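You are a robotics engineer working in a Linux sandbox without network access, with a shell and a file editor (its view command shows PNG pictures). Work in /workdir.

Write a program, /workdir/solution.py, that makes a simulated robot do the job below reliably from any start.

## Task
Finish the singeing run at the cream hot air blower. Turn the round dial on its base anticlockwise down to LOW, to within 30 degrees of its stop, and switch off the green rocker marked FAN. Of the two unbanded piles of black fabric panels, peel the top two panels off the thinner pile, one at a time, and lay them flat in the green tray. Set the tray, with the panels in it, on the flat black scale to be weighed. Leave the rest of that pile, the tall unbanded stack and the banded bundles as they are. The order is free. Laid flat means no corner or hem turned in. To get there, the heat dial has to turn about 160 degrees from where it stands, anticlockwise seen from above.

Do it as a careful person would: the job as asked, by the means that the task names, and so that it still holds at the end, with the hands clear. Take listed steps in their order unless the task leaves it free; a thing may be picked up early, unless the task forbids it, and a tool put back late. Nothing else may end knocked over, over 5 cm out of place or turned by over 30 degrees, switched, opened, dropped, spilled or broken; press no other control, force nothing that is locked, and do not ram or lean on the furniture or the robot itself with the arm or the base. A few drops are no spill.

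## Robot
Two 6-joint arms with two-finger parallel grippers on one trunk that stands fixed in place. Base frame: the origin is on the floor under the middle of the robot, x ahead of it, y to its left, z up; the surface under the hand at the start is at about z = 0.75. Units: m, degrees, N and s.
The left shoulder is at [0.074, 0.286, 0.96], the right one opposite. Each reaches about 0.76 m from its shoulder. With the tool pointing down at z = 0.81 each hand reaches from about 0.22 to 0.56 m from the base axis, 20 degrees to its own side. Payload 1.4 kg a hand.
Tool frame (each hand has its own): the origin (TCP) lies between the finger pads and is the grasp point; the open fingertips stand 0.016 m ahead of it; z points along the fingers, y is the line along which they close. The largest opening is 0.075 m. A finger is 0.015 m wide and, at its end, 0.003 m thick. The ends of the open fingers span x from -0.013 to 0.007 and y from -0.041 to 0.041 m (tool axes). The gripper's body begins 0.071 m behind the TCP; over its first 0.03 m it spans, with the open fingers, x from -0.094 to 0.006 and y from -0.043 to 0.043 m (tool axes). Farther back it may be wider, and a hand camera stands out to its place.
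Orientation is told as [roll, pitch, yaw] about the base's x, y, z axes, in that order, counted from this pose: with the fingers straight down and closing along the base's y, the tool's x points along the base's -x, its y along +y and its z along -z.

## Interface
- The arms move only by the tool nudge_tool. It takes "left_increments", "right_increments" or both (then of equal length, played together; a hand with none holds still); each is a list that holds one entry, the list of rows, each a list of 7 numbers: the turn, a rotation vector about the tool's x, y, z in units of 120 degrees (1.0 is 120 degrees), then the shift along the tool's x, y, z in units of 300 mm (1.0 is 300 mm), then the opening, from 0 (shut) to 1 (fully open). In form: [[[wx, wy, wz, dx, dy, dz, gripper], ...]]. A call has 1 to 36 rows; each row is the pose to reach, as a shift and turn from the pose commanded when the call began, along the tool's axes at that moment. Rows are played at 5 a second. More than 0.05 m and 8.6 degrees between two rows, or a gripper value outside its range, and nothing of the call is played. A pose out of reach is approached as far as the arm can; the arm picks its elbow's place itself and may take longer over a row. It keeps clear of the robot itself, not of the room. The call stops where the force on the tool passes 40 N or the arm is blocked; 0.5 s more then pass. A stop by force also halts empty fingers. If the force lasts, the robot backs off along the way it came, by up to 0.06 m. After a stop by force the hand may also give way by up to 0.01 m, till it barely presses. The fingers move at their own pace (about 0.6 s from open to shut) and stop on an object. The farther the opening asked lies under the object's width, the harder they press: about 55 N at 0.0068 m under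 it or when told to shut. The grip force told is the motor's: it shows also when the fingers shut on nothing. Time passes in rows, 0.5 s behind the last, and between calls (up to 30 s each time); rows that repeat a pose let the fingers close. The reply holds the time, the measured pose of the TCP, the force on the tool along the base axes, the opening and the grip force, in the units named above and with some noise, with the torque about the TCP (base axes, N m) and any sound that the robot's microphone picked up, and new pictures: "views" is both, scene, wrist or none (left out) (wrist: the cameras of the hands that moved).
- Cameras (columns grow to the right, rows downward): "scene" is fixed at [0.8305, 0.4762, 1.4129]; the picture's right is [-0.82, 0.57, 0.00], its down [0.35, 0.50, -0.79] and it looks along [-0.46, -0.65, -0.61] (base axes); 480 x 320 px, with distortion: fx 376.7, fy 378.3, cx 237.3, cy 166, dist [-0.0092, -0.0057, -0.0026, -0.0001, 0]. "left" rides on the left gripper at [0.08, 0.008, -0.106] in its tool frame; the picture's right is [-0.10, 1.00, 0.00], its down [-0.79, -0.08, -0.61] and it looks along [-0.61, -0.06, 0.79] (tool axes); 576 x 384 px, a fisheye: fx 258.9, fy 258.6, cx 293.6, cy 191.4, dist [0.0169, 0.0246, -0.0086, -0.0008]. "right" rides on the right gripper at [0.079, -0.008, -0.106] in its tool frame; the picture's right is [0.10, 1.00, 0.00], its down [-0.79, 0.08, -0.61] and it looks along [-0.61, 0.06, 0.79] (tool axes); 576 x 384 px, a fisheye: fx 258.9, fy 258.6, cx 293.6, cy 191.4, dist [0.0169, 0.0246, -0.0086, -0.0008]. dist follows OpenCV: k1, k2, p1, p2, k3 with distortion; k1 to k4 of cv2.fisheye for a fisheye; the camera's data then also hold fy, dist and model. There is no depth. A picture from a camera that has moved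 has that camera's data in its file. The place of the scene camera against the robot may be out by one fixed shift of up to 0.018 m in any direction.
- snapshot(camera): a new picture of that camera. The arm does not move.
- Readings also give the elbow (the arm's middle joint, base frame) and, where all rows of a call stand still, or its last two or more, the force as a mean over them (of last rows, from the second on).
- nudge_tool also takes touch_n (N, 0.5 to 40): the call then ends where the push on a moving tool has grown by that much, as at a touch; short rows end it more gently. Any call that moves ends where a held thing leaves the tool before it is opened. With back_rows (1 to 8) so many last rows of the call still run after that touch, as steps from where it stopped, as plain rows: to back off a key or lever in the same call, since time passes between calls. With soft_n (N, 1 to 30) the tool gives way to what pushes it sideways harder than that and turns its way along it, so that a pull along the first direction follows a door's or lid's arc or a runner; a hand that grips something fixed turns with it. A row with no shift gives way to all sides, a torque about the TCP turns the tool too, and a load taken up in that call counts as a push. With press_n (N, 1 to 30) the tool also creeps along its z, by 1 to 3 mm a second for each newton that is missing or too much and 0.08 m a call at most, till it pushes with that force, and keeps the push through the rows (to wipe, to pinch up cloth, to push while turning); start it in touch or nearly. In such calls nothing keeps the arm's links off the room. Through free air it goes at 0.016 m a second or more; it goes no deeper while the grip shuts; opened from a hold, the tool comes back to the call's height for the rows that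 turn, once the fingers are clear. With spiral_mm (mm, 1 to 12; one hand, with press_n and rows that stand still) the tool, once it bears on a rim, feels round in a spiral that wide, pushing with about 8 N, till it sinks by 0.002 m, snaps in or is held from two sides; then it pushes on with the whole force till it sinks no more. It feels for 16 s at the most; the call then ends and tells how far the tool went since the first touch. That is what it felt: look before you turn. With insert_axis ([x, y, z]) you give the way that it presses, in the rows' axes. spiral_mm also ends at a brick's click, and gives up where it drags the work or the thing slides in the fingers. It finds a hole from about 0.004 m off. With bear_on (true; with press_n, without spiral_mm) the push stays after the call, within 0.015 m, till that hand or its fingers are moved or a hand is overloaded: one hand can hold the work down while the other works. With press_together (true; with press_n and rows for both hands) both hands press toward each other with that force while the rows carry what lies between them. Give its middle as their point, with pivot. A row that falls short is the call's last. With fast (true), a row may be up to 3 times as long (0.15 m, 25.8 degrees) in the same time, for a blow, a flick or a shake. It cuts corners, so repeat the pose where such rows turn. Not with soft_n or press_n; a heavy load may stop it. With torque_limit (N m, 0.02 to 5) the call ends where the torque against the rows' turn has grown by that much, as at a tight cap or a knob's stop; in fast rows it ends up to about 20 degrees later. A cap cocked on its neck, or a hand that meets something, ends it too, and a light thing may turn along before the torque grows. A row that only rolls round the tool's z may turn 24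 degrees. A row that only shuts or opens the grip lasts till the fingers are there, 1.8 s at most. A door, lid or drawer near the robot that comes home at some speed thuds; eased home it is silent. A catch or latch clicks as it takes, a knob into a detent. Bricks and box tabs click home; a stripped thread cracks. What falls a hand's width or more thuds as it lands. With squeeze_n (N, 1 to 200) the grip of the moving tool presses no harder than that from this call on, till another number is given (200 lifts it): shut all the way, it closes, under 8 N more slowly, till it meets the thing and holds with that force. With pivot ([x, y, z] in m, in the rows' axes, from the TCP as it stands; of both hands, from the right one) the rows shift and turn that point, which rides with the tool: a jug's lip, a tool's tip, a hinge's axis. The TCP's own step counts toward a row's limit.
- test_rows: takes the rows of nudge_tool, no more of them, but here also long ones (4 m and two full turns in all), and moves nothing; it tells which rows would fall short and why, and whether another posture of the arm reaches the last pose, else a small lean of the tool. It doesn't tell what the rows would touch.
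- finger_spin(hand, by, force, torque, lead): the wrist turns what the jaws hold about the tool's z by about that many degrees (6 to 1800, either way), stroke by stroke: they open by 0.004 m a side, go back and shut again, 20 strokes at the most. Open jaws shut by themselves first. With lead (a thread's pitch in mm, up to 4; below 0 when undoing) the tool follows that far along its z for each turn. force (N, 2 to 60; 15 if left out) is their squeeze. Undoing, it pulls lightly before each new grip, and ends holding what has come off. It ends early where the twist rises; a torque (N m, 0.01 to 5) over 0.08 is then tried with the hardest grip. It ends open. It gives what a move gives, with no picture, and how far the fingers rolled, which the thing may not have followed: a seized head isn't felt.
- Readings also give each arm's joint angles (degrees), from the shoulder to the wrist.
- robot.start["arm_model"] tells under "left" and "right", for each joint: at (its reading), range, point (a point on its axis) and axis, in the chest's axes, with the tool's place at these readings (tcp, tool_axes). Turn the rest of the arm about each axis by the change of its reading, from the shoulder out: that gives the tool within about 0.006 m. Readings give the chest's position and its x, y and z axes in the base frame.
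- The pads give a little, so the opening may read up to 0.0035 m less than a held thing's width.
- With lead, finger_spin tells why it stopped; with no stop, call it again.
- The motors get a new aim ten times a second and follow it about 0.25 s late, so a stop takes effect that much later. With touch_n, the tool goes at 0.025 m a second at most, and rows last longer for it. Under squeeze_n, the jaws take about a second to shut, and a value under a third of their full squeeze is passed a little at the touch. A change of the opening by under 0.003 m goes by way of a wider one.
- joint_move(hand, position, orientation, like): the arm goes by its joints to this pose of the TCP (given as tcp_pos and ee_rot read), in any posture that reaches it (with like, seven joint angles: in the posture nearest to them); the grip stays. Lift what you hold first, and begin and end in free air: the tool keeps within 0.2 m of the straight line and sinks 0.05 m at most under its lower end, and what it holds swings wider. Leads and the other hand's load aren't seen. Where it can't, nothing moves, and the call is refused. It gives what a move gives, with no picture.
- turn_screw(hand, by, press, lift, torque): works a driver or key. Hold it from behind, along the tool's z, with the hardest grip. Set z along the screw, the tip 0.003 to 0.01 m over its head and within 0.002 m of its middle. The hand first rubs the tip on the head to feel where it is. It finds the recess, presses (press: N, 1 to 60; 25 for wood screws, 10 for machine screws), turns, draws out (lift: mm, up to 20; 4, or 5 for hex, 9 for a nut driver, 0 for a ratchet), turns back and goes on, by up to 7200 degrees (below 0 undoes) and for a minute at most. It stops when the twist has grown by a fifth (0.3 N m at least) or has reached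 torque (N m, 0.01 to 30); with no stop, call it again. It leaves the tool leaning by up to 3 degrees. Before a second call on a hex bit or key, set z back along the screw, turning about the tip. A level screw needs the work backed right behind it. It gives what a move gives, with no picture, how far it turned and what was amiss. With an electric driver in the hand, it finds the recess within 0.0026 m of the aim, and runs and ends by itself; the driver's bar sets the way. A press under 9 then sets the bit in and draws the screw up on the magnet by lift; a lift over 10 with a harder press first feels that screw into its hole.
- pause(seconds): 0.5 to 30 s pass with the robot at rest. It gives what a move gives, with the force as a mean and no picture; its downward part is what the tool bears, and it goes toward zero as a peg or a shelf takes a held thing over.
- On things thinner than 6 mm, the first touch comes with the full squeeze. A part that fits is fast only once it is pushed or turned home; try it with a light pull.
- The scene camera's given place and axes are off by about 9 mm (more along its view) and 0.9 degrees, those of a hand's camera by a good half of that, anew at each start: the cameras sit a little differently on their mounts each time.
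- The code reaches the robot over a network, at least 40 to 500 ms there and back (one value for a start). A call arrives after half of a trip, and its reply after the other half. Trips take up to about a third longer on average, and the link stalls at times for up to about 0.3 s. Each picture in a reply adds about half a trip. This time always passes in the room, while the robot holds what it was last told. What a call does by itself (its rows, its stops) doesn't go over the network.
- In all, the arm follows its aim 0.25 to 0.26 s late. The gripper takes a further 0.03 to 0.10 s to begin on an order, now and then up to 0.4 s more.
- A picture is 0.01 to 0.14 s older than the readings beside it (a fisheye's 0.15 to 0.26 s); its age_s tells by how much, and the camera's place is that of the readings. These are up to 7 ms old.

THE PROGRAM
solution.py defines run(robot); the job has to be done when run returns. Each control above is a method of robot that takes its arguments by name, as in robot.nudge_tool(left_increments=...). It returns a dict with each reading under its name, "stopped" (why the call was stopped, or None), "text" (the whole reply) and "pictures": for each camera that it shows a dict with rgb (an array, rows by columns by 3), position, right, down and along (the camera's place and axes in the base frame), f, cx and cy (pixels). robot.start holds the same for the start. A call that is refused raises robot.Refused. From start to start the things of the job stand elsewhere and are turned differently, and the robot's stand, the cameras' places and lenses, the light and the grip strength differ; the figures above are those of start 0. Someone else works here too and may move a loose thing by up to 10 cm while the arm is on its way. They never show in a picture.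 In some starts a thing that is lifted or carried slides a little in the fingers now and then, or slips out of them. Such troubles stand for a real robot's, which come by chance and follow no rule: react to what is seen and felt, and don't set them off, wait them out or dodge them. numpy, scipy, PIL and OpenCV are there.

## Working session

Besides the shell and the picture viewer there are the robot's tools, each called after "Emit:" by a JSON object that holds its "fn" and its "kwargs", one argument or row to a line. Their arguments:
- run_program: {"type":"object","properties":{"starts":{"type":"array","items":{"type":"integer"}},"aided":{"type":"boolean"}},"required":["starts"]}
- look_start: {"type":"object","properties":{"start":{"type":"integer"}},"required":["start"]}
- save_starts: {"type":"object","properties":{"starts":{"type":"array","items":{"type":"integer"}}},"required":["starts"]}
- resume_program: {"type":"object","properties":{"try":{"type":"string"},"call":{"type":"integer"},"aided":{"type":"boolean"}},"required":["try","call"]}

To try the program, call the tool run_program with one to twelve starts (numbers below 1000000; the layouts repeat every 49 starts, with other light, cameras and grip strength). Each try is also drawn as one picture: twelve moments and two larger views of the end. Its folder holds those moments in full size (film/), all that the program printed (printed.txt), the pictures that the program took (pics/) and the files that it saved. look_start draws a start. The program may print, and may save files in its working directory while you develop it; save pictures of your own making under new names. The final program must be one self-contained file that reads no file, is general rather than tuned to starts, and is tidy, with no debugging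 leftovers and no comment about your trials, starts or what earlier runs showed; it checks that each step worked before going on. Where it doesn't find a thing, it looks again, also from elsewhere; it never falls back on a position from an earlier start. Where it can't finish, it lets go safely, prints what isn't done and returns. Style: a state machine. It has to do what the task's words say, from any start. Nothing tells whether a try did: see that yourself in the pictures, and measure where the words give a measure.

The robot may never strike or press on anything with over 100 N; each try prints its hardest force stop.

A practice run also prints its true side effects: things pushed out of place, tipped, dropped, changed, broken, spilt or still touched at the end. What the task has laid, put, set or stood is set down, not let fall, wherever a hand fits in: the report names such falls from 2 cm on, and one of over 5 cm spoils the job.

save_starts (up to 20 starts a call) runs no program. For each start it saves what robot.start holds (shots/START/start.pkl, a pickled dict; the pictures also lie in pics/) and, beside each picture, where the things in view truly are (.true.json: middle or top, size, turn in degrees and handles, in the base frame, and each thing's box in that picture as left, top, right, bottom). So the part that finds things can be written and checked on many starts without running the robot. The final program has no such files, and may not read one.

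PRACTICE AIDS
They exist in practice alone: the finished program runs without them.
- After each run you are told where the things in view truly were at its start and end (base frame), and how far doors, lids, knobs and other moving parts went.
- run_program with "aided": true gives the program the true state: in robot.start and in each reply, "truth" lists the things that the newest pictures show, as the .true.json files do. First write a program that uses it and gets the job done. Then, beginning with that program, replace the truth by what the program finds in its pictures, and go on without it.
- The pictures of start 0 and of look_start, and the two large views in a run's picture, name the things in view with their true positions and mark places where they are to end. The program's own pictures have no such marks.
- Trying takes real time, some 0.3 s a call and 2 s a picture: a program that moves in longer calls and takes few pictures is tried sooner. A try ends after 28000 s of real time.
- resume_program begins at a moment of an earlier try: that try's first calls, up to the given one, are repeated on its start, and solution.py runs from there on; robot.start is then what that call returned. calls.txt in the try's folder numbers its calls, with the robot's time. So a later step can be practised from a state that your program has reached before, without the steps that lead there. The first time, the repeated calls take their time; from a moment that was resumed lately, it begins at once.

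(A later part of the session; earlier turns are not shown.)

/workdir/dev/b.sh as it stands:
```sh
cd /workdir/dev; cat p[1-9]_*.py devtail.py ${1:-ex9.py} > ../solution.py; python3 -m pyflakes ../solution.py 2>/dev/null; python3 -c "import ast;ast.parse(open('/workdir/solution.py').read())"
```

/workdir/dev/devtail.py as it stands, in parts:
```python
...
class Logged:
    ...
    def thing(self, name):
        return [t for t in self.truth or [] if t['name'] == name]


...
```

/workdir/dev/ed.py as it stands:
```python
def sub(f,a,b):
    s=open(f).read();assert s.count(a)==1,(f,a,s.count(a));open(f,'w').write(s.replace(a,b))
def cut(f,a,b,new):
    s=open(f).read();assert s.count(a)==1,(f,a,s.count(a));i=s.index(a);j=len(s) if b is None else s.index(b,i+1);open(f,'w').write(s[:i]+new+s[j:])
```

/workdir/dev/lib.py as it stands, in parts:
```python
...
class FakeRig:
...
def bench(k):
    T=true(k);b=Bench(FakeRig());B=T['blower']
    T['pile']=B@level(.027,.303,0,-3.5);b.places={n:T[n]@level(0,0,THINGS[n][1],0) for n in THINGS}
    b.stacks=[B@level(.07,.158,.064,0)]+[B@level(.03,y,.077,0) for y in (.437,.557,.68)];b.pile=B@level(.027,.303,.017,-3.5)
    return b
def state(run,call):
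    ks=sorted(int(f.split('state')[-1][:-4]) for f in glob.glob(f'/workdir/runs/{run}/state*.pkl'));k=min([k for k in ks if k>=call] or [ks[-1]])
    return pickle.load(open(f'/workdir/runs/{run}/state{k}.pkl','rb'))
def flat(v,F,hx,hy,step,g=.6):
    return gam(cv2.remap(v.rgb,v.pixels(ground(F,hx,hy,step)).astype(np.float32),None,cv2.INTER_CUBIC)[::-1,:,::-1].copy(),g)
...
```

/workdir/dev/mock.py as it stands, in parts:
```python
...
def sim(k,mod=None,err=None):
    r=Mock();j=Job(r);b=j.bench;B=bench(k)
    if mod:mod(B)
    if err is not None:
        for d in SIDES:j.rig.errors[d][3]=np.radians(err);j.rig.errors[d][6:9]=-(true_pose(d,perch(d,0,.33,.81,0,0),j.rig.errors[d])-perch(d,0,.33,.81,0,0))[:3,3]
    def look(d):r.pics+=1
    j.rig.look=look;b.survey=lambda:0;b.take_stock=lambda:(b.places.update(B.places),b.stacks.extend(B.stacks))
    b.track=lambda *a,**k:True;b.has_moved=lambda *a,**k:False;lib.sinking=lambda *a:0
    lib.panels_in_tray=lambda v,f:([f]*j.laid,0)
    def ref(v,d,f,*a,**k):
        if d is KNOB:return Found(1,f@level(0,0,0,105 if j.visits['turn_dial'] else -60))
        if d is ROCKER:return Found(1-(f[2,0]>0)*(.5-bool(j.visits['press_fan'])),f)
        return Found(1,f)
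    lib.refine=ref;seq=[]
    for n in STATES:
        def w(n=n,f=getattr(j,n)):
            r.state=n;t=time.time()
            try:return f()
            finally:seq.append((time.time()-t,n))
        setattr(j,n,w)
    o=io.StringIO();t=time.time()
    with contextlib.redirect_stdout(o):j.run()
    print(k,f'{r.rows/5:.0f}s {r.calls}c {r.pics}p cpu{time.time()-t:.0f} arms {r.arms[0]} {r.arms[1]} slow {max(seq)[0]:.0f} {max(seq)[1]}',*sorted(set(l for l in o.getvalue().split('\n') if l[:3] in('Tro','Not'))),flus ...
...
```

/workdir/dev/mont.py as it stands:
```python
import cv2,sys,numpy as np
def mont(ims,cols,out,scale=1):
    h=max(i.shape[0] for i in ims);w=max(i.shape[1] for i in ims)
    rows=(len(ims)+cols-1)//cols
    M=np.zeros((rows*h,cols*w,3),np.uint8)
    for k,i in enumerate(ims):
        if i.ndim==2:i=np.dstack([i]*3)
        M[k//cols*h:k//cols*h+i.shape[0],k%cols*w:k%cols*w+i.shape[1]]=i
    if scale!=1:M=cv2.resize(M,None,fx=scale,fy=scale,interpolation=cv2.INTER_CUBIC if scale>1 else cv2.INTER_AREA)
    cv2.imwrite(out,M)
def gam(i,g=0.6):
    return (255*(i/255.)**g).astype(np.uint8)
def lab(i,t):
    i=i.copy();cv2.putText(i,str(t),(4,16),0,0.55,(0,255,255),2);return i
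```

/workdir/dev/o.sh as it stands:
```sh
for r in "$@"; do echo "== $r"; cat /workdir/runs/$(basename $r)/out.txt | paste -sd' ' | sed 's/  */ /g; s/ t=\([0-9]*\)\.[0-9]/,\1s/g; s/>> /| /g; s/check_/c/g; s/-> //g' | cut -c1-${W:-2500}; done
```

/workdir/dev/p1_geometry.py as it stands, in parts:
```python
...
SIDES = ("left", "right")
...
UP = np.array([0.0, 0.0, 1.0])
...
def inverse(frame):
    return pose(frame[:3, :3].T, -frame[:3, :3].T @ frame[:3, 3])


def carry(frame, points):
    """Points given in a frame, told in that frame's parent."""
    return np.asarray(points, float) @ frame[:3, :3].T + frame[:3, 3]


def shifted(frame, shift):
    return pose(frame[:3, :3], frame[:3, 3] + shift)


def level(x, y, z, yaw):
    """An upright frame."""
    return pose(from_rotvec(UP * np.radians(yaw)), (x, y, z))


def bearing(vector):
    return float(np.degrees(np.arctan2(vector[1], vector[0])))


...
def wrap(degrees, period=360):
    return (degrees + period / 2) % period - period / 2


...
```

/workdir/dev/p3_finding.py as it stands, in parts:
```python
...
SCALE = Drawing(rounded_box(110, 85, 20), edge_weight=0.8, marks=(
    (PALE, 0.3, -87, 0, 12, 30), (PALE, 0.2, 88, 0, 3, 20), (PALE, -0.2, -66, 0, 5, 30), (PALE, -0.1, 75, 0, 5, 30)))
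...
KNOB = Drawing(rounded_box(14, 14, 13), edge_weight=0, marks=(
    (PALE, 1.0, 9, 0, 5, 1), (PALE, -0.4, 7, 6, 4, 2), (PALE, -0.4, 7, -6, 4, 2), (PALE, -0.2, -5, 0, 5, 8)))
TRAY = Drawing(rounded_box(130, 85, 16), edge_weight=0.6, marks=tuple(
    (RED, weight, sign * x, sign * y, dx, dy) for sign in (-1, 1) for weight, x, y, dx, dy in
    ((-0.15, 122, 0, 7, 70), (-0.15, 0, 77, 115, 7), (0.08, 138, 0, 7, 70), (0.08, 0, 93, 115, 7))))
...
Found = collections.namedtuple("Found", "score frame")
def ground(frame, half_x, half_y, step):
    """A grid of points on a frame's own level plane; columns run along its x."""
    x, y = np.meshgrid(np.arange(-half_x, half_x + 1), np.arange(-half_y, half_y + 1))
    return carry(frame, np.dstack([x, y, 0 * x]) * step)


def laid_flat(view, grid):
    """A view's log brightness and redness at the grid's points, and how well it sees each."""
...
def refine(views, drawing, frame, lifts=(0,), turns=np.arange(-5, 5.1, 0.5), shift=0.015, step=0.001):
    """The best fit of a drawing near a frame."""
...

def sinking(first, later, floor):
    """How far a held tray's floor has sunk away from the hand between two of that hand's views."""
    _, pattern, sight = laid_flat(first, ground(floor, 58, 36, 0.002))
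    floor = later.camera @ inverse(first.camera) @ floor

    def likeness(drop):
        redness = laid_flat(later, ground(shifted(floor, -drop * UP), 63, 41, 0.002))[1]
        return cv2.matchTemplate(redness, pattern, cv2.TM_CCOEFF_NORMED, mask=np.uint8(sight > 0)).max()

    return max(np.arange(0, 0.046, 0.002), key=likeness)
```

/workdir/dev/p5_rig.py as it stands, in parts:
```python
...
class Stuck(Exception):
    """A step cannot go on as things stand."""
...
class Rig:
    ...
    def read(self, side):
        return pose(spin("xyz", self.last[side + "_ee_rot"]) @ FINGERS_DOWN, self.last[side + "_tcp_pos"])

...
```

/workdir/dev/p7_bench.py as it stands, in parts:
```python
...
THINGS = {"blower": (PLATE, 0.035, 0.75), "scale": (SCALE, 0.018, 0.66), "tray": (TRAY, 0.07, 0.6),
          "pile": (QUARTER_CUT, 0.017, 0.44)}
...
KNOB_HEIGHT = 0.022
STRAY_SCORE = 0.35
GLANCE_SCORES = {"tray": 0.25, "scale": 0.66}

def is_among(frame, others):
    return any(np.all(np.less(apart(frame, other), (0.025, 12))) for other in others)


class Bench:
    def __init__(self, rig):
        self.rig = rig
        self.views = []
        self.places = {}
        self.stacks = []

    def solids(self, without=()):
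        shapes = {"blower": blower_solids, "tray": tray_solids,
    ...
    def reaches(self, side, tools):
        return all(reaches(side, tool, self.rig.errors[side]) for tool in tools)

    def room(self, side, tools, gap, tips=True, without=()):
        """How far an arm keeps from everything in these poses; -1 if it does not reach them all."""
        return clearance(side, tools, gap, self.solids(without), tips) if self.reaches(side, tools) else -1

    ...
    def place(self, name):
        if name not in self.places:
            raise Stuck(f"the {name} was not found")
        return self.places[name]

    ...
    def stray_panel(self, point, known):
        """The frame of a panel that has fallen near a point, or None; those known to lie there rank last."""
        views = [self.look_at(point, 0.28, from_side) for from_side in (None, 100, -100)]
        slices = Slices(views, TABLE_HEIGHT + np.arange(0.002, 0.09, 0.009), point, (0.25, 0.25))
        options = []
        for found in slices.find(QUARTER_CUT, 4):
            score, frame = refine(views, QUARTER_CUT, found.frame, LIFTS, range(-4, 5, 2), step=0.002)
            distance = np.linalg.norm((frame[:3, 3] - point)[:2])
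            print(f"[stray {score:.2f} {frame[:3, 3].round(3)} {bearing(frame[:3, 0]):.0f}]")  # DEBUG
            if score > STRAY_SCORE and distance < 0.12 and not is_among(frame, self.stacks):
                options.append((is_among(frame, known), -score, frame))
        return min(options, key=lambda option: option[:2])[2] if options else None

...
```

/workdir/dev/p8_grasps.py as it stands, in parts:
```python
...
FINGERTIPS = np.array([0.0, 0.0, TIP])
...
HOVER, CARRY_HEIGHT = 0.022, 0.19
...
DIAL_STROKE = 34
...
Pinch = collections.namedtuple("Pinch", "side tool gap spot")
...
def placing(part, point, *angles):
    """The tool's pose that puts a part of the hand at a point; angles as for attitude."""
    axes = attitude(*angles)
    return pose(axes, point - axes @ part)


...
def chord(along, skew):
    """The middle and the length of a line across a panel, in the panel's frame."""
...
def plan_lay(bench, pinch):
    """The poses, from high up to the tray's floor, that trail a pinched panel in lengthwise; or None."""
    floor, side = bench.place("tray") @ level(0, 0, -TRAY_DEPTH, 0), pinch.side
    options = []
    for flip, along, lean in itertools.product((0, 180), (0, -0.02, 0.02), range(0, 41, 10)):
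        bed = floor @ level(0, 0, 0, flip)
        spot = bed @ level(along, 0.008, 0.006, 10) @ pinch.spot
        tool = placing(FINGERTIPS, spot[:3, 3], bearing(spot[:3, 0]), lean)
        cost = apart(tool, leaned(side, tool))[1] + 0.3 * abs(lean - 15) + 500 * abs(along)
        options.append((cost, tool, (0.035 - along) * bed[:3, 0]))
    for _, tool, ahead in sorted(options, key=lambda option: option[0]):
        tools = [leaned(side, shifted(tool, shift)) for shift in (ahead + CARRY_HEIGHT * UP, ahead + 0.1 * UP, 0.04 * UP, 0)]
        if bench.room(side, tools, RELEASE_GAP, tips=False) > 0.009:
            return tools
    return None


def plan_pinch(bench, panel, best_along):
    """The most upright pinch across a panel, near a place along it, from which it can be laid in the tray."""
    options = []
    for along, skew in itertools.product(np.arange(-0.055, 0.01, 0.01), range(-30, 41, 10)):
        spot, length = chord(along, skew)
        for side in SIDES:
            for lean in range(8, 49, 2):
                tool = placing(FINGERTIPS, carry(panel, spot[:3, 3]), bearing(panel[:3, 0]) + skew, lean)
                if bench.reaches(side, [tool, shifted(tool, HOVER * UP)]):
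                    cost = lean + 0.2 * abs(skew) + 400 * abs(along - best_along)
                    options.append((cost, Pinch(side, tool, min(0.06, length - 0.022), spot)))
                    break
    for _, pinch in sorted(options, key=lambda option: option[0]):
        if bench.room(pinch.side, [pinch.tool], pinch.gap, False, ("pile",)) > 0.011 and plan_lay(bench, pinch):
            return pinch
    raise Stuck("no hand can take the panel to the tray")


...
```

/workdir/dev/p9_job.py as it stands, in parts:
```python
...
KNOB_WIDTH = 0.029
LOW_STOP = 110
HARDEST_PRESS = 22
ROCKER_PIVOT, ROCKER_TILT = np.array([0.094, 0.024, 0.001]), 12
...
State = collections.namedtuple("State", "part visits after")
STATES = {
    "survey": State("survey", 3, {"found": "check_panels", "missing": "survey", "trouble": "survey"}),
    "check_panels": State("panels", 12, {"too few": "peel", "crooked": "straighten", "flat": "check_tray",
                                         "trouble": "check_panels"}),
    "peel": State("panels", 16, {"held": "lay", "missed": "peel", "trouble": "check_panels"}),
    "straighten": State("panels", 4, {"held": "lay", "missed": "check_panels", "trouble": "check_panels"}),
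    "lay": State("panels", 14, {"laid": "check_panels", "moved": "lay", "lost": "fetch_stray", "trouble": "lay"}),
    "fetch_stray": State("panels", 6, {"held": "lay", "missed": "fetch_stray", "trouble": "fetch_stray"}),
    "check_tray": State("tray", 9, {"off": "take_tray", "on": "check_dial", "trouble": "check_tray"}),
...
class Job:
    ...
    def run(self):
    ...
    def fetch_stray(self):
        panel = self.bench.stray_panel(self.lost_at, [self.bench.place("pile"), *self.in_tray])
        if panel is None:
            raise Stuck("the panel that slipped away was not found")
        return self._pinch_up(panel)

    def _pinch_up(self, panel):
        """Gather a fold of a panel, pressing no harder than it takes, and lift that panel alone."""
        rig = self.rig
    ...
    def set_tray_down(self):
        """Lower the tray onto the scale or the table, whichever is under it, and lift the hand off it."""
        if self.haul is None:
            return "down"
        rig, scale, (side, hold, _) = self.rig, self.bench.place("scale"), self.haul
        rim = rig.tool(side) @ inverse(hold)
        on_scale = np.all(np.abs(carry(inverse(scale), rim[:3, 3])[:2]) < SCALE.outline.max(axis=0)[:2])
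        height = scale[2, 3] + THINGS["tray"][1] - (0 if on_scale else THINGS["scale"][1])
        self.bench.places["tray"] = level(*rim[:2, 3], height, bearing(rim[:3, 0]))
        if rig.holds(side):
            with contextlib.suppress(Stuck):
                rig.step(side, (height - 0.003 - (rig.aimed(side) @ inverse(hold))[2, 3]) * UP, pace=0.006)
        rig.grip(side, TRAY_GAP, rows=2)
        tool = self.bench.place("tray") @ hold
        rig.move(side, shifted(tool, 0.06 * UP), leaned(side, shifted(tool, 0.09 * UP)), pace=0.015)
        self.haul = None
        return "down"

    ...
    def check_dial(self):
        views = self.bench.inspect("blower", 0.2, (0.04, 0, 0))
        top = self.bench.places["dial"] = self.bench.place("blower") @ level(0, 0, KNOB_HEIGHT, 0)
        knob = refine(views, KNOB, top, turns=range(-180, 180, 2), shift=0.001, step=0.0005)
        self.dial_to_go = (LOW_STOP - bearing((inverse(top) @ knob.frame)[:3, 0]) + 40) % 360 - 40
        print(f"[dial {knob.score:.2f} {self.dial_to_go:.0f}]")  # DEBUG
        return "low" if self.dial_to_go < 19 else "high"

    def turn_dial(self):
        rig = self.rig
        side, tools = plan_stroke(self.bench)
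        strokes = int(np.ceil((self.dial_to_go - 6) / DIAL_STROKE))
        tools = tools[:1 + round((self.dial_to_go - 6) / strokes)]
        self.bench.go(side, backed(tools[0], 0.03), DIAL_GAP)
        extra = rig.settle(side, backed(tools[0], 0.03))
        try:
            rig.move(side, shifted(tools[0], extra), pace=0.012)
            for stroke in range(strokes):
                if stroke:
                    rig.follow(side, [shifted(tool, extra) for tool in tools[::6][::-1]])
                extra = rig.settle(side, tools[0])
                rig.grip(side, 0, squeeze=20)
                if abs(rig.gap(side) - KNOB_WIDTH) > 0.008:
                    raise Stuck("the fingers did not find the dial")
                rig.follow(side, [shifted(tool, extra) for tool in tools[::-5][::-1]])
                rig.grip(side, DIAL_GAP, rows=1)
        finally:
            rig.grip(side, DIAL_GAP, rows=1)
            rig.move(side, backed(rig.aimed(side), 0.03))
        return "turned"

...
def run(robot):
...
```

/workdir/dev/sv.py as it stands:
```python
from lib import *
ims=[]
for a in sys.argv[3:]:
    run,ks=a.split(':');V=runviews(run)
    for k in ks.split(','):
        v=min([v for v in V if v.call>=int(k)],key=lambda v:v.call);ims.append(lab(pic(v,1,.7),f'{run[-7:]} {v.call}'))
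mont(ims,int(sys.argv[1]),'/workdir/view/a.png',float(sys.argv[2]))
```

```bash
cd /workdir/dev; python3 - <<'E'
from ed import *
sub('p3_finding.py','''def sinking(first''','''def pointer_bearing(view, top):
    """Where the white line on the dial points, in the frame of the knob's top."""
    knob = refine([view], KNOB, top, turns=range(-180, 180, 4), shift=0.001, step=0.0005).frame
    shade = laid_flat(view, ground(knob @ level(0.009, 0, 0, 0), 20, 10, 0.0005))[0]
    core = shade[4:-4, 12:-12]
    white = np.maximum(shade - (np.median(shade) + core.max()) / 2, 0)
    blobs = ndimage.label(white)[0]
    line = cv2.moments(white * (blobs == blobs[4:-4, 12:-12].flat[core.argmax()]))
    return bearing((inverse(top) @ knob)[:3, 0]) + bearing((line["mu20"] - line["mu02"], 2 * line["mu11"])) / 2


def sinking(first''')
cut('p9_job.py','        knob = refine(views, KNOB','        return "low"','''        self.dial_to_go = (LOW_STOP - pointer_bearing(views[-1], top) + 40) % 360 - 40
        print(f"[dial {self.dial_to_go:.0f}]")  # DEBUG
''')
E
cat > t37.py <<'E'
from t36 import *
print([round(wrap(LOW_STOP-pointer_bearing(vs[-1],B@level(0,0,KNOB_HEIGHT,0))-t-110)) for run,vs,B,t in S if run[:3] not in('029','015') and run!='016_start30'])
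E
python3 t37.py; grep -n "KNOB" mock.py
```

```text
[-1, 0, 0, 0, -1, 1, 1, 1, -1, 0, 0, 0, 0, 1, 0, 0, 0, 0, 0, 0, -1, 0, 1, 0, 0, 0, 0, 0, 0, 0, 1, -1, 0, 0]
35:        if d is KNOB:return Found(1,f@level(0,0,0,105 if j.visits['turn_dial'] else -60))
```

```bash
cd /workdir/dev; python3 - <<'E'
from ed import *
sub('p9_job.py','self.dial_to_go < 19','self.dial_to_go < 22')
sub('p9_job.py','''        strokes = int(np.ceil((self.dial_to_go - 6) / DIAL_STROKE))
        tools = tools[:1 + round((self.dial_to_go - 6) / strokes)]''','''        turn = self.dial_to_go - SHORT_OF_STOP
        strokes = int(np.ceil(turn / DIAL_STROKE))
        tools = tools[:1 + round(turn / strokes)]''')
sub('p9_job.py','LOW_STOP = 110\n','LOW_STOP, SHORT_OF_STOP = 110, 7\n')
sub('p7_bench.py','STRAY_SCORE = 0.35\n','')
cut('p7_bench.py','            if score > STRAY_SCORE','        return min(options','''            if score > THINGS["pile"][2] and distance < 0.12 and not is_among(frame, self.stacks):
                options.append((is_among(frame, known), 3 * distance - score, frame))
''')
sub('p8_grasps.py','''    for along, skew in itertools.product(np.arange(-0.055, 0.01, 0.01), range(-30, 41, 10)):
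        spot, length = chord(along, skew)''','''    for along, skew, flip in itertools.product(np.arange(-0.055, 0.04, 0.01), range(-30, 41, 10), (0, 180)):
        spot, length = chord(along, skew + flip)''')
sub('p8_grasps.py','bearing(panel[:3, 0]) + skew, lean)','bearing(panel[:3, 0]) + skew + flip, lean)')
sub('p9_job.py','''            raise Stuck("the panel that slipped away was not found")
''','''            raise Stuck("the panel that slipped away was not found")
        if is_over(panel, self.bench.place("tray"), TRAY):
            self.laid += 1
            return "in tray"
''')
sub('p9_job.py','''    "fetch_stray": State("panels", 6, {"held": "lay", "missed": "fetch_stray", "trouble": "fetch_stray"}),''','''    "fetch_stray": State("panels", 8, {"held": "lay", "in tray": "check_panels", "missed": "fetch_stray",
                                       "trouble": "fetch_stray"}),''')
sub('p9_job.py','''        on_scale = np.all(np.abs(carry(inverse(scale), rim[:3, 3])[:2]) < SCALE.outline.max(axis=0)[:2])
        height = scale[2, 3] + THINGS["tray"][1] - (0 if on_scale else THINGS["scale"][1])''','''        height = scale[2, 3] + THINGS["tray"][1] - (0 if is_over(rim, scale, SCALE) else THINGS["scale"][1])''')
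sub('p7_bench.py','''class Bench:''','''def is_over(frame, other, drawing):
    """Whether a frame's origin lies within the length and width of a thing."""
    return np.all(np.abs(carry(inverse(other), frame[:3, 3]))[:2] < drawing.outline.max(axis=0)[:2])


class Bench:''')
sub('mock.py',"        if d is KNOB:return Found(1,f@level(0,0,0,105 if j.visits['turn_dial'] else -60))\n","")
sub('mock.py',"    lib.refine=ref;","    lib.pointer_bearing=lambda *a:105 if j.visits['turn_dial'] else -60;lib.refine=ref;")
E
python3 mock.py '[0,1,42,15]'; bash b.sh ex14.py
```

```text
0 217s 93c 24p cpu4 arms 0.094 lay slow 1 peel
1 206s 91c 22p cpu3 arms 0.203 take_tray slow 1 peel
42 170s 85c 20p cpu3 arms 0.2 take_tray slow 1 peel
15 158s 83c 20p cpu3 arms 0.323 check_tray slow 1 press_fan
```

Emit:
{"fn": "run_program", "kwargs": {
  "starts": [140,142,143],
  "aided": true
}}

```text
start 140: the program ran to its end; ended at 522 s after 294 calls; force stops 0; side effects: none; picture: runs/031_start140/film.png
truly, at the start (base frame, m): heat dial middle [0.618, -0.24, 0.797], turned to 60.0 degrees (shut -110.0, open 110.0); black quarter panel middle [0.649, 0.052, 0.767], its own corners [[0.569, 0.105, 0.767], [0.558, 0.022, 0.767], [0.729, 0.001, 0.767], [0.709, 0.066, 0.767]], 100% lying open; done tray top [0.423, -0.032, 0.754], turned -4.0 degrees; black quarter panel middle [0.652, 0.051, 0.765], its own corners [[0.568, 0.096, 0.765], [0.564, 0.012, 0.765], [0.737, 0.008, 0.765], [0.711, 0.071, 0.765]], 100% lying open; green tray middle [0.423, -0.032, 0.785], turned -4.0 degrees; kitchen scale pan top [0.438, 0.2, 0.768], turned -90.0 degrees; fan switch middle [0.712, -0.216, 0.788], turned to 12.0 degrees (shut -12.0, open 12.0); kitchen scale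 tare button middle [0.334, 0.145, 0.769], slid to -0.0 (shut 0.0, open 0.002); kitchen scale middle [0.42, 0.2, 0.759], turned -90.0 degrees
truly, at the end (base frame, m): heat dial middle [0.618, -0.24, 0.797], turned to -101.8 degrees (shut -110.0, open 110.0); black quarter panel middle [0.447, 0.205, 0.775], its own corners [[0.464, 0.298, 0.773], [0.384, 0.276, 0.773], [0.431, 0.113, 0.775], [0.484, 0.157, 0.774]], 100% lying open; done tray top [0.446, 0.2, 0.773], turned -90.0 degrees; black quarter panel middle [0.547, 0.083, 0.765], its own corners [[0.469, 0.135, 0.769], [0.456, 0.054, 0.757], [0.626, 0.031, 0.765], [0.607, 0.096, 0.765]], 100% lying open; green tray middle [0.446, 0.2, 0.804], turned -90.0 degrees; kitchen scale pan top [0.438, 0.2, 0.768], turned -90.0 degrees; fan switch middle [0.711, -0.216, 0.788], turned to -12.0 degrees (shut -12.0, open 12.0)
truly, parts that move: heat dial turns from -110 (shut) to 110 (open) degrees: 60 at the start, -101.8 to 60 on the way, -101.8 at the end; fan switch turns from -12 (shut) to 12 (open) degrees: 12 at the start, -12 to 12 on the way, -12 at the end; kitchen scale tare button slides from 0 (shut) to 2 (open) mm: -0 at the start, -0 to -0 on the way, -0 at the end; blower head turns from -12 (shut) to 20 (open) degrees: 0.1 at the start, 0.1 to 0.1 on the way, 0.1 at the end; heater switch turns from -12 (shut) to 12 (open) degrees: -12 at the start, -12 to -12 on the way, -12 at the end

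start 142: the program crashed; ended at 0 s after 0 calls; force stops 0; side effects: none; picture: runs/031_start142/film.png
truly, at the start (base frame, m): heat dial middle [0.568, -0.24, 0.797], turned to 60.0 degrees (shut -110.0, open 110.0); black quarter panel middle [0.599, 0.052, 0.767], its own corners [[0.519, 0.105, 0.767], [0.507, 0.022, 0.767], [0.678, 0.001, 0.767], [0.659, 0.066, 0.767]], 100% lying open; done tray top [0.377, -0.121, 0.754], turned 88.0 degrees; black quarter panel middle [0.602, 0.051, 0.765], its own corners [[0.518, 0.096, 0.765], [0.514, 0.012, 0.765], [0.687, 0.008, 0.765], [0.661, 0.071, 0.765]], 100% lying open; green tray middle [0.377, -0.121, 0.785], turned 88.0 degrees; kitchen scale pan top [0.388, 0.2, 0.768], turned -90.0 degrees; fan switch middle [0.662, -0.216, 0.788], turned to 12.0 degrees (shut -12.0, open 12.0); kitchen scale tare button middle [0.284, 0.145, 0.769], slid to -0.0 (shut 0.0, open 0.002); kitchen scale middle [0.37, 0.2, 0.759], turned -90.0 degrees; bag of panels middle [0.406, -0.779, 0.785]; black quarter panel middle [0.6, 0.05, 0.762], its own corners [[0.517, 0.098, 0.762], [0.51, 0.014, 0.762], [0.683, 0.004, 0.762], [0.659, 0.068, 0.762]], 100% lying open; black quarter panel middle [0.6, 0.05, 0.758], its own corners [[0.518, 0.099, 0.758], [0.51, 0.015, 0.758], [0.683, 0.003, 0.758], [0.66, 0.068, 0.758]], 100% lying open; black quarter panel middle [0.602, 0.05, 0.76], its own corners [[0.521, 0.101, 0.76], [0.511, 0.018, 0.76], [0.683, 0.001, 0.76], [0.662, 0.065, 0.76]], 100% lying open; black quarter panel middle [0.602, 0.051, 0.756], its own corners [[0.521, 0.101, 0.756], [0.511, 0.018, 0.756], [0.684, 0.002, 0.756], [0.662, 0.067, 0.756]], 100% lying open; black quarter panel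 middle [0.602, 0.05, 0.755], its own corners [[0.52, 0.099, 0.754], [0.512, 0.016, 0.755], [0.684, 0.003, 0.754], [0.662, 0.067, 0.755]], 100% lying open; black quarter panel middle [0.6, 0.05, 0.751], its own corners [[0.519, 0.1, 0.751], [0.509, 0.017, 0.751], [0.682, 0.001, 0.751], [0.66, 0.065, 0.751]], 100% lying open
truly, at the end (base frame, m): heat dial middle [0.568, -0.24, 0.797], turned to 60.0 degrees (shut -110.0, open 110.0); black quarter panel middle [0.599, 0.052, 0.767], its own corners [[0.519, 0.105, 0.767], [0.507, 0.022, 0.767], [0.678, 0.001, 0.767], [0.659, 0.066, 0.767]], 100% lying open; done tray top [0.377, -0.121, 0.754], turned 88.0 degrees; black quarter panel middle [0.602, 0.051, 0.765], its own corners [[0.518, 0.096, 0.765], [0.514, 0.012, 0.765], [0.687, 0.008, 0.765], [0.661, 0.071, 0.765]], 100% lying open; green tray middle [0.377, -0.121, 0.785], turned 88.0 degrees; kitchen scale pan top [0.388, 0.2, 0.768], turned -90.0 degrees; fan switch middle [0.662, -0.216, 0.788], turned to 12.0 degrees (shut -12.0, open 12.0); kitchen scale tare button middle [0.284, 0.145, 0.769], slid to -0.0 (shut 0.0, open 0.002); kitchen scale middle [0.37, 0.2, 0.759], turned -90.0 degrees; bag of panels middle [0.406, -0.779, 0.785]; black quarter panel middle [0.6, 0.05, 0.762], its own corners [[0.517, 0.098, 0.762], [0.51, 0.014, 0.762], [0.683, 0.004, 0.762], [0.659, 0.068, 0.762]], 100% lying open; black quarter panel middle [0.6, 0.05, 0.758], its own corners [[0.518, 0.099, 0.758], [0.51, 0.015, 0.758], [0.683, 0.003, 0.758], [0.66, 0.068, 0.758]], 100% lying open; black quarter panel middle [0.602, 0.05, 0.76], its own corners [[0.521, 0.101, 0.76], [0.511, 0.018, 0.76], [0.683, 0.001, 0.76], [0.662, 0.065, 0.76]], 100% lying open; black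 quarter panel middle [0.602, 0.051, 0.756], its own corners [[0.521, 0.101, 0.756], [0.511, 0.018, 0.756], [0.684, 0.002, 0.756], [0.662, 0.067, 0.756]], 100% lying open; black quarter panel middle [0.602, 0.05, 0.755], its own corners [[0.52, 0.099, 0.754], [0.512, 0.016, 0.755], [0.684, 0.003, 0.754], [0.662, 0.067, 0.755]], 100% lying open; black quarter panel middle [0.6, 0.05, 0.751], its own corners [[0.519, 0.1, 0.751], [0.509, 0.017, 0.751], [0.682, 0.001, 0.751], [0.66, 0.065, 0.751]], 100% lying open
truly, parts that move: heat dial turns from -110 (shut) to 110 (open) degrees: 60 at the start, 60 to 60 on the way, 60 at the end; fan switch turns from -12 (shut) to 12 (open) degrees: 12 at the start, 12 to 12 on the way, 12 at the end; kitchen scale tare button slides from 0 (shut) to 2 (open) mm: -0 at the start, -0 to -0 on the way, -0 at the end
Traceback (most recent call last):
  File "solution.py", line 1626, in run
    try: j.run(); hide(j.bench)
         ~~~~~^^
  File "solution.py", line 1244, in run
    outcome = getattr(self, name)()
  File "solution.py", line 1578, in wrapped
    _pk.dump((dict(self.rig.errors), dict(self.bench.places), self.bench.stacks, {k: v for k, v in vars(self).items() if k not in ('rig', 'bench', 'faults', 'pinch', 'haul')}, self.pinch and tuple(self.pinch), dict(self.rig.aim), dict(self.rig.opening)), open(f'state{len(r.log) - 1}.pkl', 'wb'))
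    ~~~~~~~~^^^^^^^^^^^^^^^^^^^^^^^^^^^^^^^^^^^^^^^^^^^^^^^^^^^^^^^^^^^^^^^^^^^^^^^^^^^^^^^^^^^^^^^^^^^^^^^^^^^^^^^^^^^^^^^^^^^^^^^^^^^^^^^^^^^^^^^^^^^^^^^^^^^^^^^^^^^^^^^^^^^^^^^^^^^^^^^^^^^^^^^^^^^^^^^^^^^^^^^^^^^^^^^^^^^^^^^^^^^^^^^^^^^^^^^^^^^^^^^^^^^^^^^^^^^^^^^^^^^^^^^^^^^^^^^^^^^^^^^^^^^^
AttributeError: Can't get local object 'run.<locals>.w'

start 143: the program ran to its end; ended at 448 s after 266 calls; force stops 0; side effects: none; picture: runs/031_start143/film.png
truly, at the start (base frame, m): heat dial middle [0.568, -0.24, 0.797], turned to 60.0 degrees (shut -110.0, open 110.0); black quarter panel middle [0.599, 0.052, 0.767], its own corners [[0.519, 0.105, 0.767], [0.507, 0.022, 0.767], [0.678, 0.001, 0.767], [0.659, 0.066, 0.767]], 100% lying open; done tray top [0.336, -0.06, 0.754], turned 81.0 degrees; black quarter panel middle [0.602, 0.051, 0.765], its own corners [[0.518, 0.096, 0.765], [0.514, 0.012, 0.765], [0.687, 0.008, 0.765], [0.661, 0.071, 0.765]], 100% lying open; green tray middle [0.336, -0.06, 0.785], turned 81.0 degrees; kitchen scale pan top [0.388, 0.2, 0.768], turned -90.0 degrees; fan switch middle [0.662, -0.216, 0.788], turned to 12.0 degrees (shut -12.0, open 12.0); kitchen scale tare button middle [0.284, 0.145, 0.769], slid to -0.0 (shut 0.0, open 0.002); kitchen scale middle [0.37, 0.2, 0.759], turned -90.0 degrees; bag of panels middle [0.406, -0.779, 0.785]; banded black bundle middle [0.6, 0.197, 0.788], turned -90.0 degrees; black quarter panel middle [0.6, 0.05, 0.762], its own corners [[0.517, 0.098, 0.762], [0.51, 0.014, 0.762], [0.683, 0.004, 0.762], [0.659, 0.068, 0.762]], 100% lying open; black quarter panel middle [0.6, 0.05, 0.758], its own corners [[0.518, 0.099, 0.758], [0.51, 0.015, 0.758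], [0.683, 0.003, 0.758], [0.66, 0.068, 0.758]], 100% lying open; black quarter panel middle [0.602, 0.051, 0.756], its own corners [[0.521, 0.101, 0.756], [0.511, 0.018, 0.756], [0.684, 0.002, 0.756], [0.662, 0.067, 0.756]], 100% lying open; black quarter panel middle [0.602, 0.05, 0.755], its own corners [[0.52, 0.099, 0.754], [0.512, 0.016, 0.755], [0.684, 0.003, 0.754], [0.662, 0.067, 0.755]], 100% lying open; black quarter panel middle [0.6, 0.05, 0.751], its own corners [[0.519, 0.1, 0.751], [0.509, 0.017, 0.751], [0.682, 0.001, 0.751], [0.66, 0.065, 0.751]], 100% lying open
truly, at the end (base frame, m): heat dial middle [0.568, -0.24, 0.797], turned to -97.0 degrees (shut -110.0, open 110.0); black quarter panel middle [0.422, 0.236, 0.774], its own corners [[0.407, 0.33, 0.775], [0.339, 0.283, 0.773], [0.438, 0.143, 0.773], [0.473, 0.201, 0.773]], 100% lying open; done tray top [0.394, 0.204, 0.772], turned 90.0 degrees; black quarter panel middle [0.401, 0.201, 0.775], its own corners [[0.435, 0.29, 0.779], [0.351, 0.284, 0.775], [0.368, 0.113, 0.773], [0.428, 0.146, 0.775]], 100% lying open; green tray middle [0.394, 0.204, 0.803], turned 90.0 degrees; kitchen scale pan top [0.388, 0.2, 0.768], turned -90.0 degrees; fan switch middle [0.661, -0.216, 0.788], turned to -12.0 degrees (shut -12.0, open 12.0)
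truly, parts that move: heat dial turns from -110 (shut) to 110 (open) degrees: 60 at the start, -97 to 60 on the way, -97 at the end; fan switch turns from -12 (shut) to 12 (open) degrees: 12 at the start, -12 to 12 on the way, -12 at the end; kitchen scale tare button slides from 0 (shut) to 2 (open) mm: -0 at the start, -0 to -0 on the way, -0 at the end; blower head turns from -12 (shut) to 20 (open) degrees: 0.1 at the start, 0.1 to 1 on the way, 1 at the end; heater switch turns from -12 (shut) to 12 (open) degrees: -12 at the start, -12 to -12 on the way, -12 at the end
```

```bash
cd /workdir/dev; for r in 031_start140 031_start143; do W=9000 bash o.sh $r | sed 's/,[0-9]*s / /g; s/\[stray 0.[0-3][^]]*\][^]]*\]//g; s/\[stray[^]]*0.82[^]]*\][^]]*\]//g; s/| cdial.*//; s/  */ /g' | cut -c90-1900; done; python3 sv.py 3 0.7 031_start140:128,160 031_start143:70
```

```text
| peel #50 [w57 F5 g0.2] [w57 F8 g0.0] [w57 F10 g3.0] DROP at [0.5969 0.069 0.8336] 0.0 held | lay #72 lost | fetch_stray #73 [stray 0.54 [0.648 0.06 0.772] 0] [w59 F4 g11.9] [eased 10.1] [eased 3.3] held | lay #96 [t 0.43 0.46] [t 0.43 0.46] laid | cpanels #105 in tray 1 0.01 too few | peel #108 [w53 F6 g0.0] [w53 F8 g3.3] DROP at [0.5461 0.0841 0.972 ] 0.0 held | lay #129 lost | fetch_stray #130 [stray 0.65 [ 0.414 -0.022 0.759] 15] [stray 0.60 [0.543 0.091 0.768] -5] [stray 0.52 [0.653 0.056 0.763] -2] Trouble in fetch_stray: no hand can take the panel to the tray | fetch_stray #139 [stray 0.67 [ 0.414 -0.022 0.759] 15] [stray 0.61 [0.544 0.09 0.768] -5] [stray 0.53 [0.655 0.056 0.763] -2] Trouble in fetch_stray: no hand can take the panel to the tray | fetch_stray #148 [stray 0.69 [ 0.413 -0.025 0.756] 15] [stray 0.60 [0.544 0.09 0.768] -5] [stray 0.53 [0.653 0.056 0.765] -2] Trouble in fetch_stray: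 no hand can take the panel to the tray | fetch_stray #157 [stray 0.68 [ 0.414 -0.022 0.759] 15] [stray 0.61 [0.544 0.09 0.768] -5] [stray 0.54 [0.653 0.056 0.765] -2] Trouble in fetch_stray: no hand can take the panel to the tray | fetch_stray #166 [stray 0.66 [ 0.413 -0.022 0.758] 15] [stray 0.60 [0.544 0.09 0.768] -5] [stray 0.53 [0.653 0.056 0.765] -2] Trouble in fetch_stray: no hand can take the panel to the tray Not done: laying two panels flat in the tray. | ctray #176 off | take_tray #183 [t 0.51 0.50] [s 0.24 0.42] [t 0.42 0.44] [s 0.25 0.27] held | carry_tray #193 [22] [24] [24] [26] [26] [26] there | set_tray_down #217 down | ctray #220 [display 1.00] on 

| peel #50 [w57 F6 g12.6] [eased 10.4] [eased 3.1] held | lay #66 DROP at [ 0.4201 -0.0066 0.9695] 0.0002 Trouble in lay: injected | lay #69 lost | fetch_stray #70 [stray 0.77 [ 0.373 -0.027 0.755] -60] [stray 0.67 [0.594 0.057 0.768] 0] in tray | cpanels #80 in tray 1 0.0 too few | peel #83 [w59 F6 g11.7] [eased 11.7] [eased 10.9] held | lay #102 [t 0.56 0.56] [t 0.51 0.52] laid | cpanels #113 in tray 2 0.08 flat | ctray #117 off | take_tray #124 [t 0.58 0.61] [s 0.00 0.46] [t 0.53 0.54] [s 0.13 0.41] held | carry_tray #132 [0] [0] [0] DROP at [0.3123 0.0224 0.8414] 0.0026 Trouble in carry_tray: injected | set_tray_down #149 down | ctray #152 off | take_tray #158 [t 0.44 0.49] [s 0.04 0.50] [t 0.31 0.40] [s 0.20 0.29] held | carry_tray #166 [0] [0] [0] [0] [0] [0] there | set_tray_down #191 down | ctray #194 [display 1.06] on 
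```

View /workdir/view/a.png

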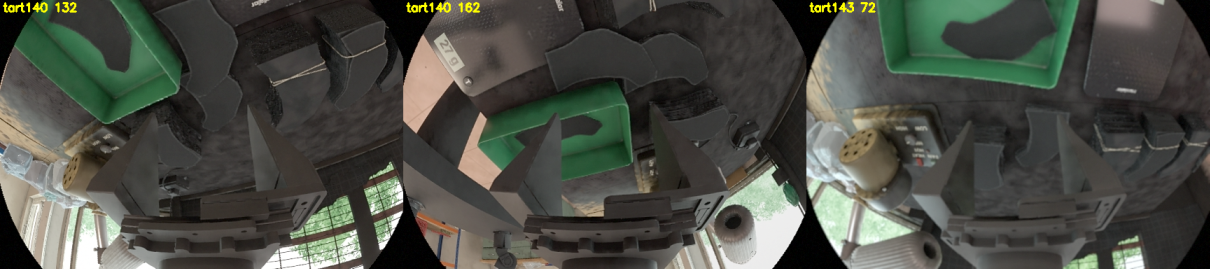

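```bash
cd /workdir/dev; cat > t38.py <<'E'
from lib import *
E,P,S,*_=state('031_start140',129)
b=Bench(FakeRig());b.rig.errors=E;b.places=P;b.stacks=S
for panel in (level(.544,.09,.768,-5),level(.563,.076,.766,-5)):
  o=[]
  for along,skew,side,lean in itertools.product(np.arange(-.055,.04,.01),range(-30,41,10),SIDES,range(0,49,8)):
    spot,length=chord(along,skew);tool=placing(FINGERTIPS,carry(panel,spot[:3,3]),bearing(panel[:3,0])+skew,lean)
    o.append((round(b.room(side,[tool],min(.06,length-.022),False,('pile',)),4),round(along,3),skew,side,lean))
  print(*[tuple(map(str,x)) for x in sorted(o)[::-1][:8]])
E
python3 t38.py | tr -d "'"
```

```text
(0.0179, -0.035, -30, left, 40) (0.0164, -0.045, -30, left, 40) (0.0161, -0.025, -30, left, 40) (0.0155, -0.025, -20, left, 40) (0.0146, -0.035, -20, left, 40) (0.0146, -0.035, -30, left, 32) (0.0133, -0.015, -20, left, 40) (0.0132, -0.025, -20, left, 32)
(0.0092, 0.035, 30, left, 40) (0.009, 0.035, 20, left, 32) (0.0086, 0.025, 30, left, 32) (0.0084, 0.025, 40, right, 40) (0.0084, 0.025, 40, left, 40) (0.0064, -0.025, -30, left, 40) (0.0058, 0.035, 40, right, 48) (0.0058, 0.035, 40, left, 48)
```

```bash
cd /workdir/dev; python3 - <<'E'
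from ed import *
cut('p8_grasps.py','''    options = []
    for along, skew, flip in''','''    raise Stuck("no hand can take the panel''','''    options = []
    for along, skew, flip in itertools.product(np.arange(-0.055, 0.04, 0.01), range(-30, 41, 10), (0, 180)):
        spot, length = chord(along, skew + flip)
        gap = min(0.06, length - 0.022)
        for side in SIDES:
            for lean in range(8, 49, 2):
                tool = placing(FINGERTIPS, carry(panel, spot[:3, 3]), bearing(panel[:3, 0]) + skew + flip, lean)
                if bench.reaches(side, [shifted(tool, HOVER * UP)]):
                    room = bench.room(side, [tool], gap, tips=False, without=("pile",))
                    cost = lean + 0.2 * abs(skew) + 400 * abs(along - best_along) + 10000 * max(0, 0.011 - room)
                    options += [(cost, Pinch(side, tool, gap, spot))] * int(room > 0.004)
                    if room > 0.011:
                        break
    for _, pinch in sorted(options, key=lambda option: option[0]):
        if plan_lay(bench, pinch):
            return pinch
''')
sub('p8_grasps.py','''                    options += [(cost, Pinch(side, tool, gap, spot))] * int(room > 0.004)
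''','''                    if room > 0.004:
                        options.append((cost, Pinch(side, tool, gap, spot)))
''')
s=open('ex14.py').read()
s=s.replace("'pinch', 'haul')}","'pinch', 'haul') and k not in STATES}")
open('ex14.py','w').write(s)
E
python3 mock.py '[0,1,42,15]'; bash b.sh ex14.py
```

```text
0 217s 93c 24p cpu4 arms 0.094 lay slow 1 peel
1 206s 91c 22p cpu3 arms 0.203 take_tray slow 1 peel
42 169s 85c 20p cpu3 arms 0.2 take_tray slow 1 peel
15 158s 83c 20p cpu4 arms 0.323 check_tray slow 1 press_fan
```

Emit:
{"fn": "run_program", "kwargs": {
  "starts": [140,142],
  "aided": true
}}

```text
start 140: the program ran to its end; ended at 551 s after 339 calls; force stops 0; side effects: none; picture: runs/032_start140/film.png
truly, at the start (base frame, m): heat dial middle [0.618, -0.24, 0.797], turned to 60.0 degrees (shut -110.0, open 110.0); black quarter panel middle [0.649, 0.052, 0.767], its own corners [[0.569, 0.105, 0.767], [0.558, 0.022, 0.767], [0.729, 0.001, 0.767], [0.709, 0.066, 0.767]], 100% lying open; done tray top [0.423, -0.032, 0.754], turned -4.0 degrees; black quarter panel middle [0.652, 0.051, 0.765], its own corners [[0.568, 0.096, 0.765], [0.564, 0.012, 0.765], [0.737, 0.008, 0.765], [0.711, 0.071, 0.765]], 100% lying open; green tray middle [0.423, -0.032, 0.785], turned -4.0 degrees; kitchen scale pan top [0.438, 0.2, 0.768], turned -90.0 degrees; fan switch middle [0.712, -0.216, 0.788], turned to 12.0 degrees (shut -12.0, open 12.0); kitchen scale tare button middle [0.334, 0.145, 0.769], slid to -0.0 (shut 0.0, open 0.002); kitchen scale middle [0.42, 0.2, 0.759], turned -90.0 degrees
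truly, at the end (base frame, m): heat dial middle [0.618, -0.24, 0.797], turned to -103.3 degrees (shut -110.0, open 110.0); black quarter panel middle [0.478, 0.21, 0.774], its own corners [[0.501, 0.302, 0.773], [0.419, 0.284, 0.773], [0.46, 0.118, 0.773], [0.513, 0.16, 0.773]], 100% lying open; done tray top [0.451, 0.199, 0.772], turned -90.0 degrees; black quarter panel middle [0.456, 0.204, 0.78], its own corners [[0.46, 0.109, 0.782], [0.384, 0.144, 0.773], [0.452, 0.298, 0.779], [0.488, 0.246, 0.798]], 100% lying open; green tray middle [0.451, 0.199, 0.803], turned -90.0 degrees; kitchen scale pan top [0.438, 0.2, 0.768], turned -90.0 degrees; fan switch middle [0.711, -0.216, 0.788], turned to -12.0 degrees (shut -12.0, open 12.0)
truly, parts that move: heat dial turns from -110 (shut) to 110 (open) degrees: 60 at the start, -103.3 to 60 on the way, -103.3 at the end; fan switch turns from -12 (shut) to 12 (open) degrees: 12 at the start, -12 to 12 on the way, -12 at the end; kitchen scale tare button slides from 0 (shut) to 2 (open) mm: -0 at the start, -0 to -0 on the way, -0 at the end; blower head turns from -12 (shut) to 20 (open) degrees: 0.1 at the start, 0.1 to 0.1 on the way, 0.1 at the end; heater switch turns from -12 (shut) to 12 (open) degrees: -12 at the start, -12 to -12 on the way, -12 at the end

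start 142: the program ran to its end; ended at 646 s after 352 calls; force stops 1, the hardest at 40 N; side effects: none; picture: runs/032_start142/film.png
truly, at the start (base frame, m): heat dial middle [0.568, -0.24, 0.797], turned to 60.0 degrees (shut -110.0, open 110.0); black quarter panel middle [0.599, 0.052, 0.767], its own corners [[0.519, 0.105, 0.767], [0.507, 0.022, 0.767], [0.678, 0.001, 0.767], [0.659, 0.066, 0.767]], 100% lying open; done tray top [0.377, -0.121, 0.754], turned 88.0 degrees; black quarter panel middle [0.602, 0.051, 0.765], its own corners [[0.518, 0.096, 0.765], [0.514, 0.012, 0.765], [0.687, 0.008, 0.765], [0.661, 0.071, 0.765]], 100% lying open; green tray middle [0.377, -0.121, 0.785], turned 88.0 degrees; kitchen scale pan top [0.388, 0.2, 0.768], turned -90.0 degrees; fan switch middle [0.662, -0.216, 0.788], turned to 12.0 degrees (shut -12.0, open 12.0); kitchen scale tare button middle [0.284, 0.145, 0.769], slid to -0.0 (shut 0.0, open 0.002); kitchen scale middle [0.37, 0.2, 0.759], turned -90.0 degrees; bag of panels middle [0.406, -0.779, 0.785]; black quarter panel middle [0.6, 0.05, 0.762], its own corners [[0.517, 0.098, 0.762], [0.51, 0.014, 0.762], [0.683, 0.004, 0.762], [0.659, 0.068, 0.762]], 100% lying open; black quarter panel middle [0.6, 0.05, 0.758], its own corners [[0.518, 0.099, 0.758], [0.51, 0.015, 0.758], [0.683, 0.003, 0.758], [0.66, 0.068, 0.758]], 100% lying open; black quarter panel middle [0.602, 0.05, 0.76], its own corners [[0.521, 0.101, 0.76], [0.511, 0.018, 0.76], [0.683, 0.001, 0.76], [0.662, 0.065, 0.76]], 100% lying open; black quarter panel middle [0.602, 0.051, 0.756], its own corners [[0.521, 0.101, 0.756], [0.511, 0.018, 0.756], [0.684, 0.002, 0.756], [0.662, 0.067, 0.756]], 100%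 lying open; black quarter panel middle [0.602, 0.05, 0.755], its own corners [[0.52, 0.099, 0.754], [0.512, 0.016, 0.755], [0.684, 0.003, 0.754], [0.662, 0.067, 0.755]], 100% lying open; black quarter panel middle [0.6, 0.05, 0.751], its own corners [[0.519, 0.1, 0.751], [0.509, 0.017, 0.751], [0.682, 0.001, 0.751], [0.66, 0.065, 0.751]], 100% lying open
truly, at the end (base frame, m): heat dial middle [0.568, -0.24, 0.797], turned to -106.2 degrees (shut -110.0, open 110.0); black quarter panel middle [0.404, 0.255, 0.773], its own corners [[0.446, 0.339, 0.773], [0.362, 0.342, 0.773], [0.365, 0.169, 0.773], [0.427, 0.198, 0.773]], 100% lying open; done tray top [0.393, 0.255, 0.772], turned 90.0 degrees; black quarter panel middle [0.405, 0.255, 0.775], its own corners [[0.448, 0.339, 0.775], [0.364, 0.34, 0.775], [0.365, 0.17, 0.775], [0.427, 0.197, 0.775]], 100% lying open; green tray middle [0.393, 0.255, 0.803], turned 90.0 degrees; kitchen scale pan top [0.388, 0.2, 0.768], turned -90.0 degrees; fan switch middle [0.662, -0.216, 0.788], turned to -11.8 degrees (shut -12.0, open 12.0)
truly, parts that move: heat dial turns from -110 (shut) to 110 (open) degrees: 60 at the start, -106.2 to 60 on the way, -106.2 at the end; fan switch turns from -12 (shut) to 12 (open) degrees: 12 at the start, -11.8 to 12 on the way, -11.8 at the end; kitchen scale tare button slides from 0 (shut) to 2 (open) mm: -0 at the start, -0 to -0 on the way, -0 at the end; blower head turns from -12 (shut) to 20 (open) degrees: 0.1 at the start, 0.1 to 0.1 on the way, 0.1 at the end; heater switch turns from -12 (shut) to 12 (open) degrees: -12 at the start, -12 to -12 on the way, -12 at the end
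```

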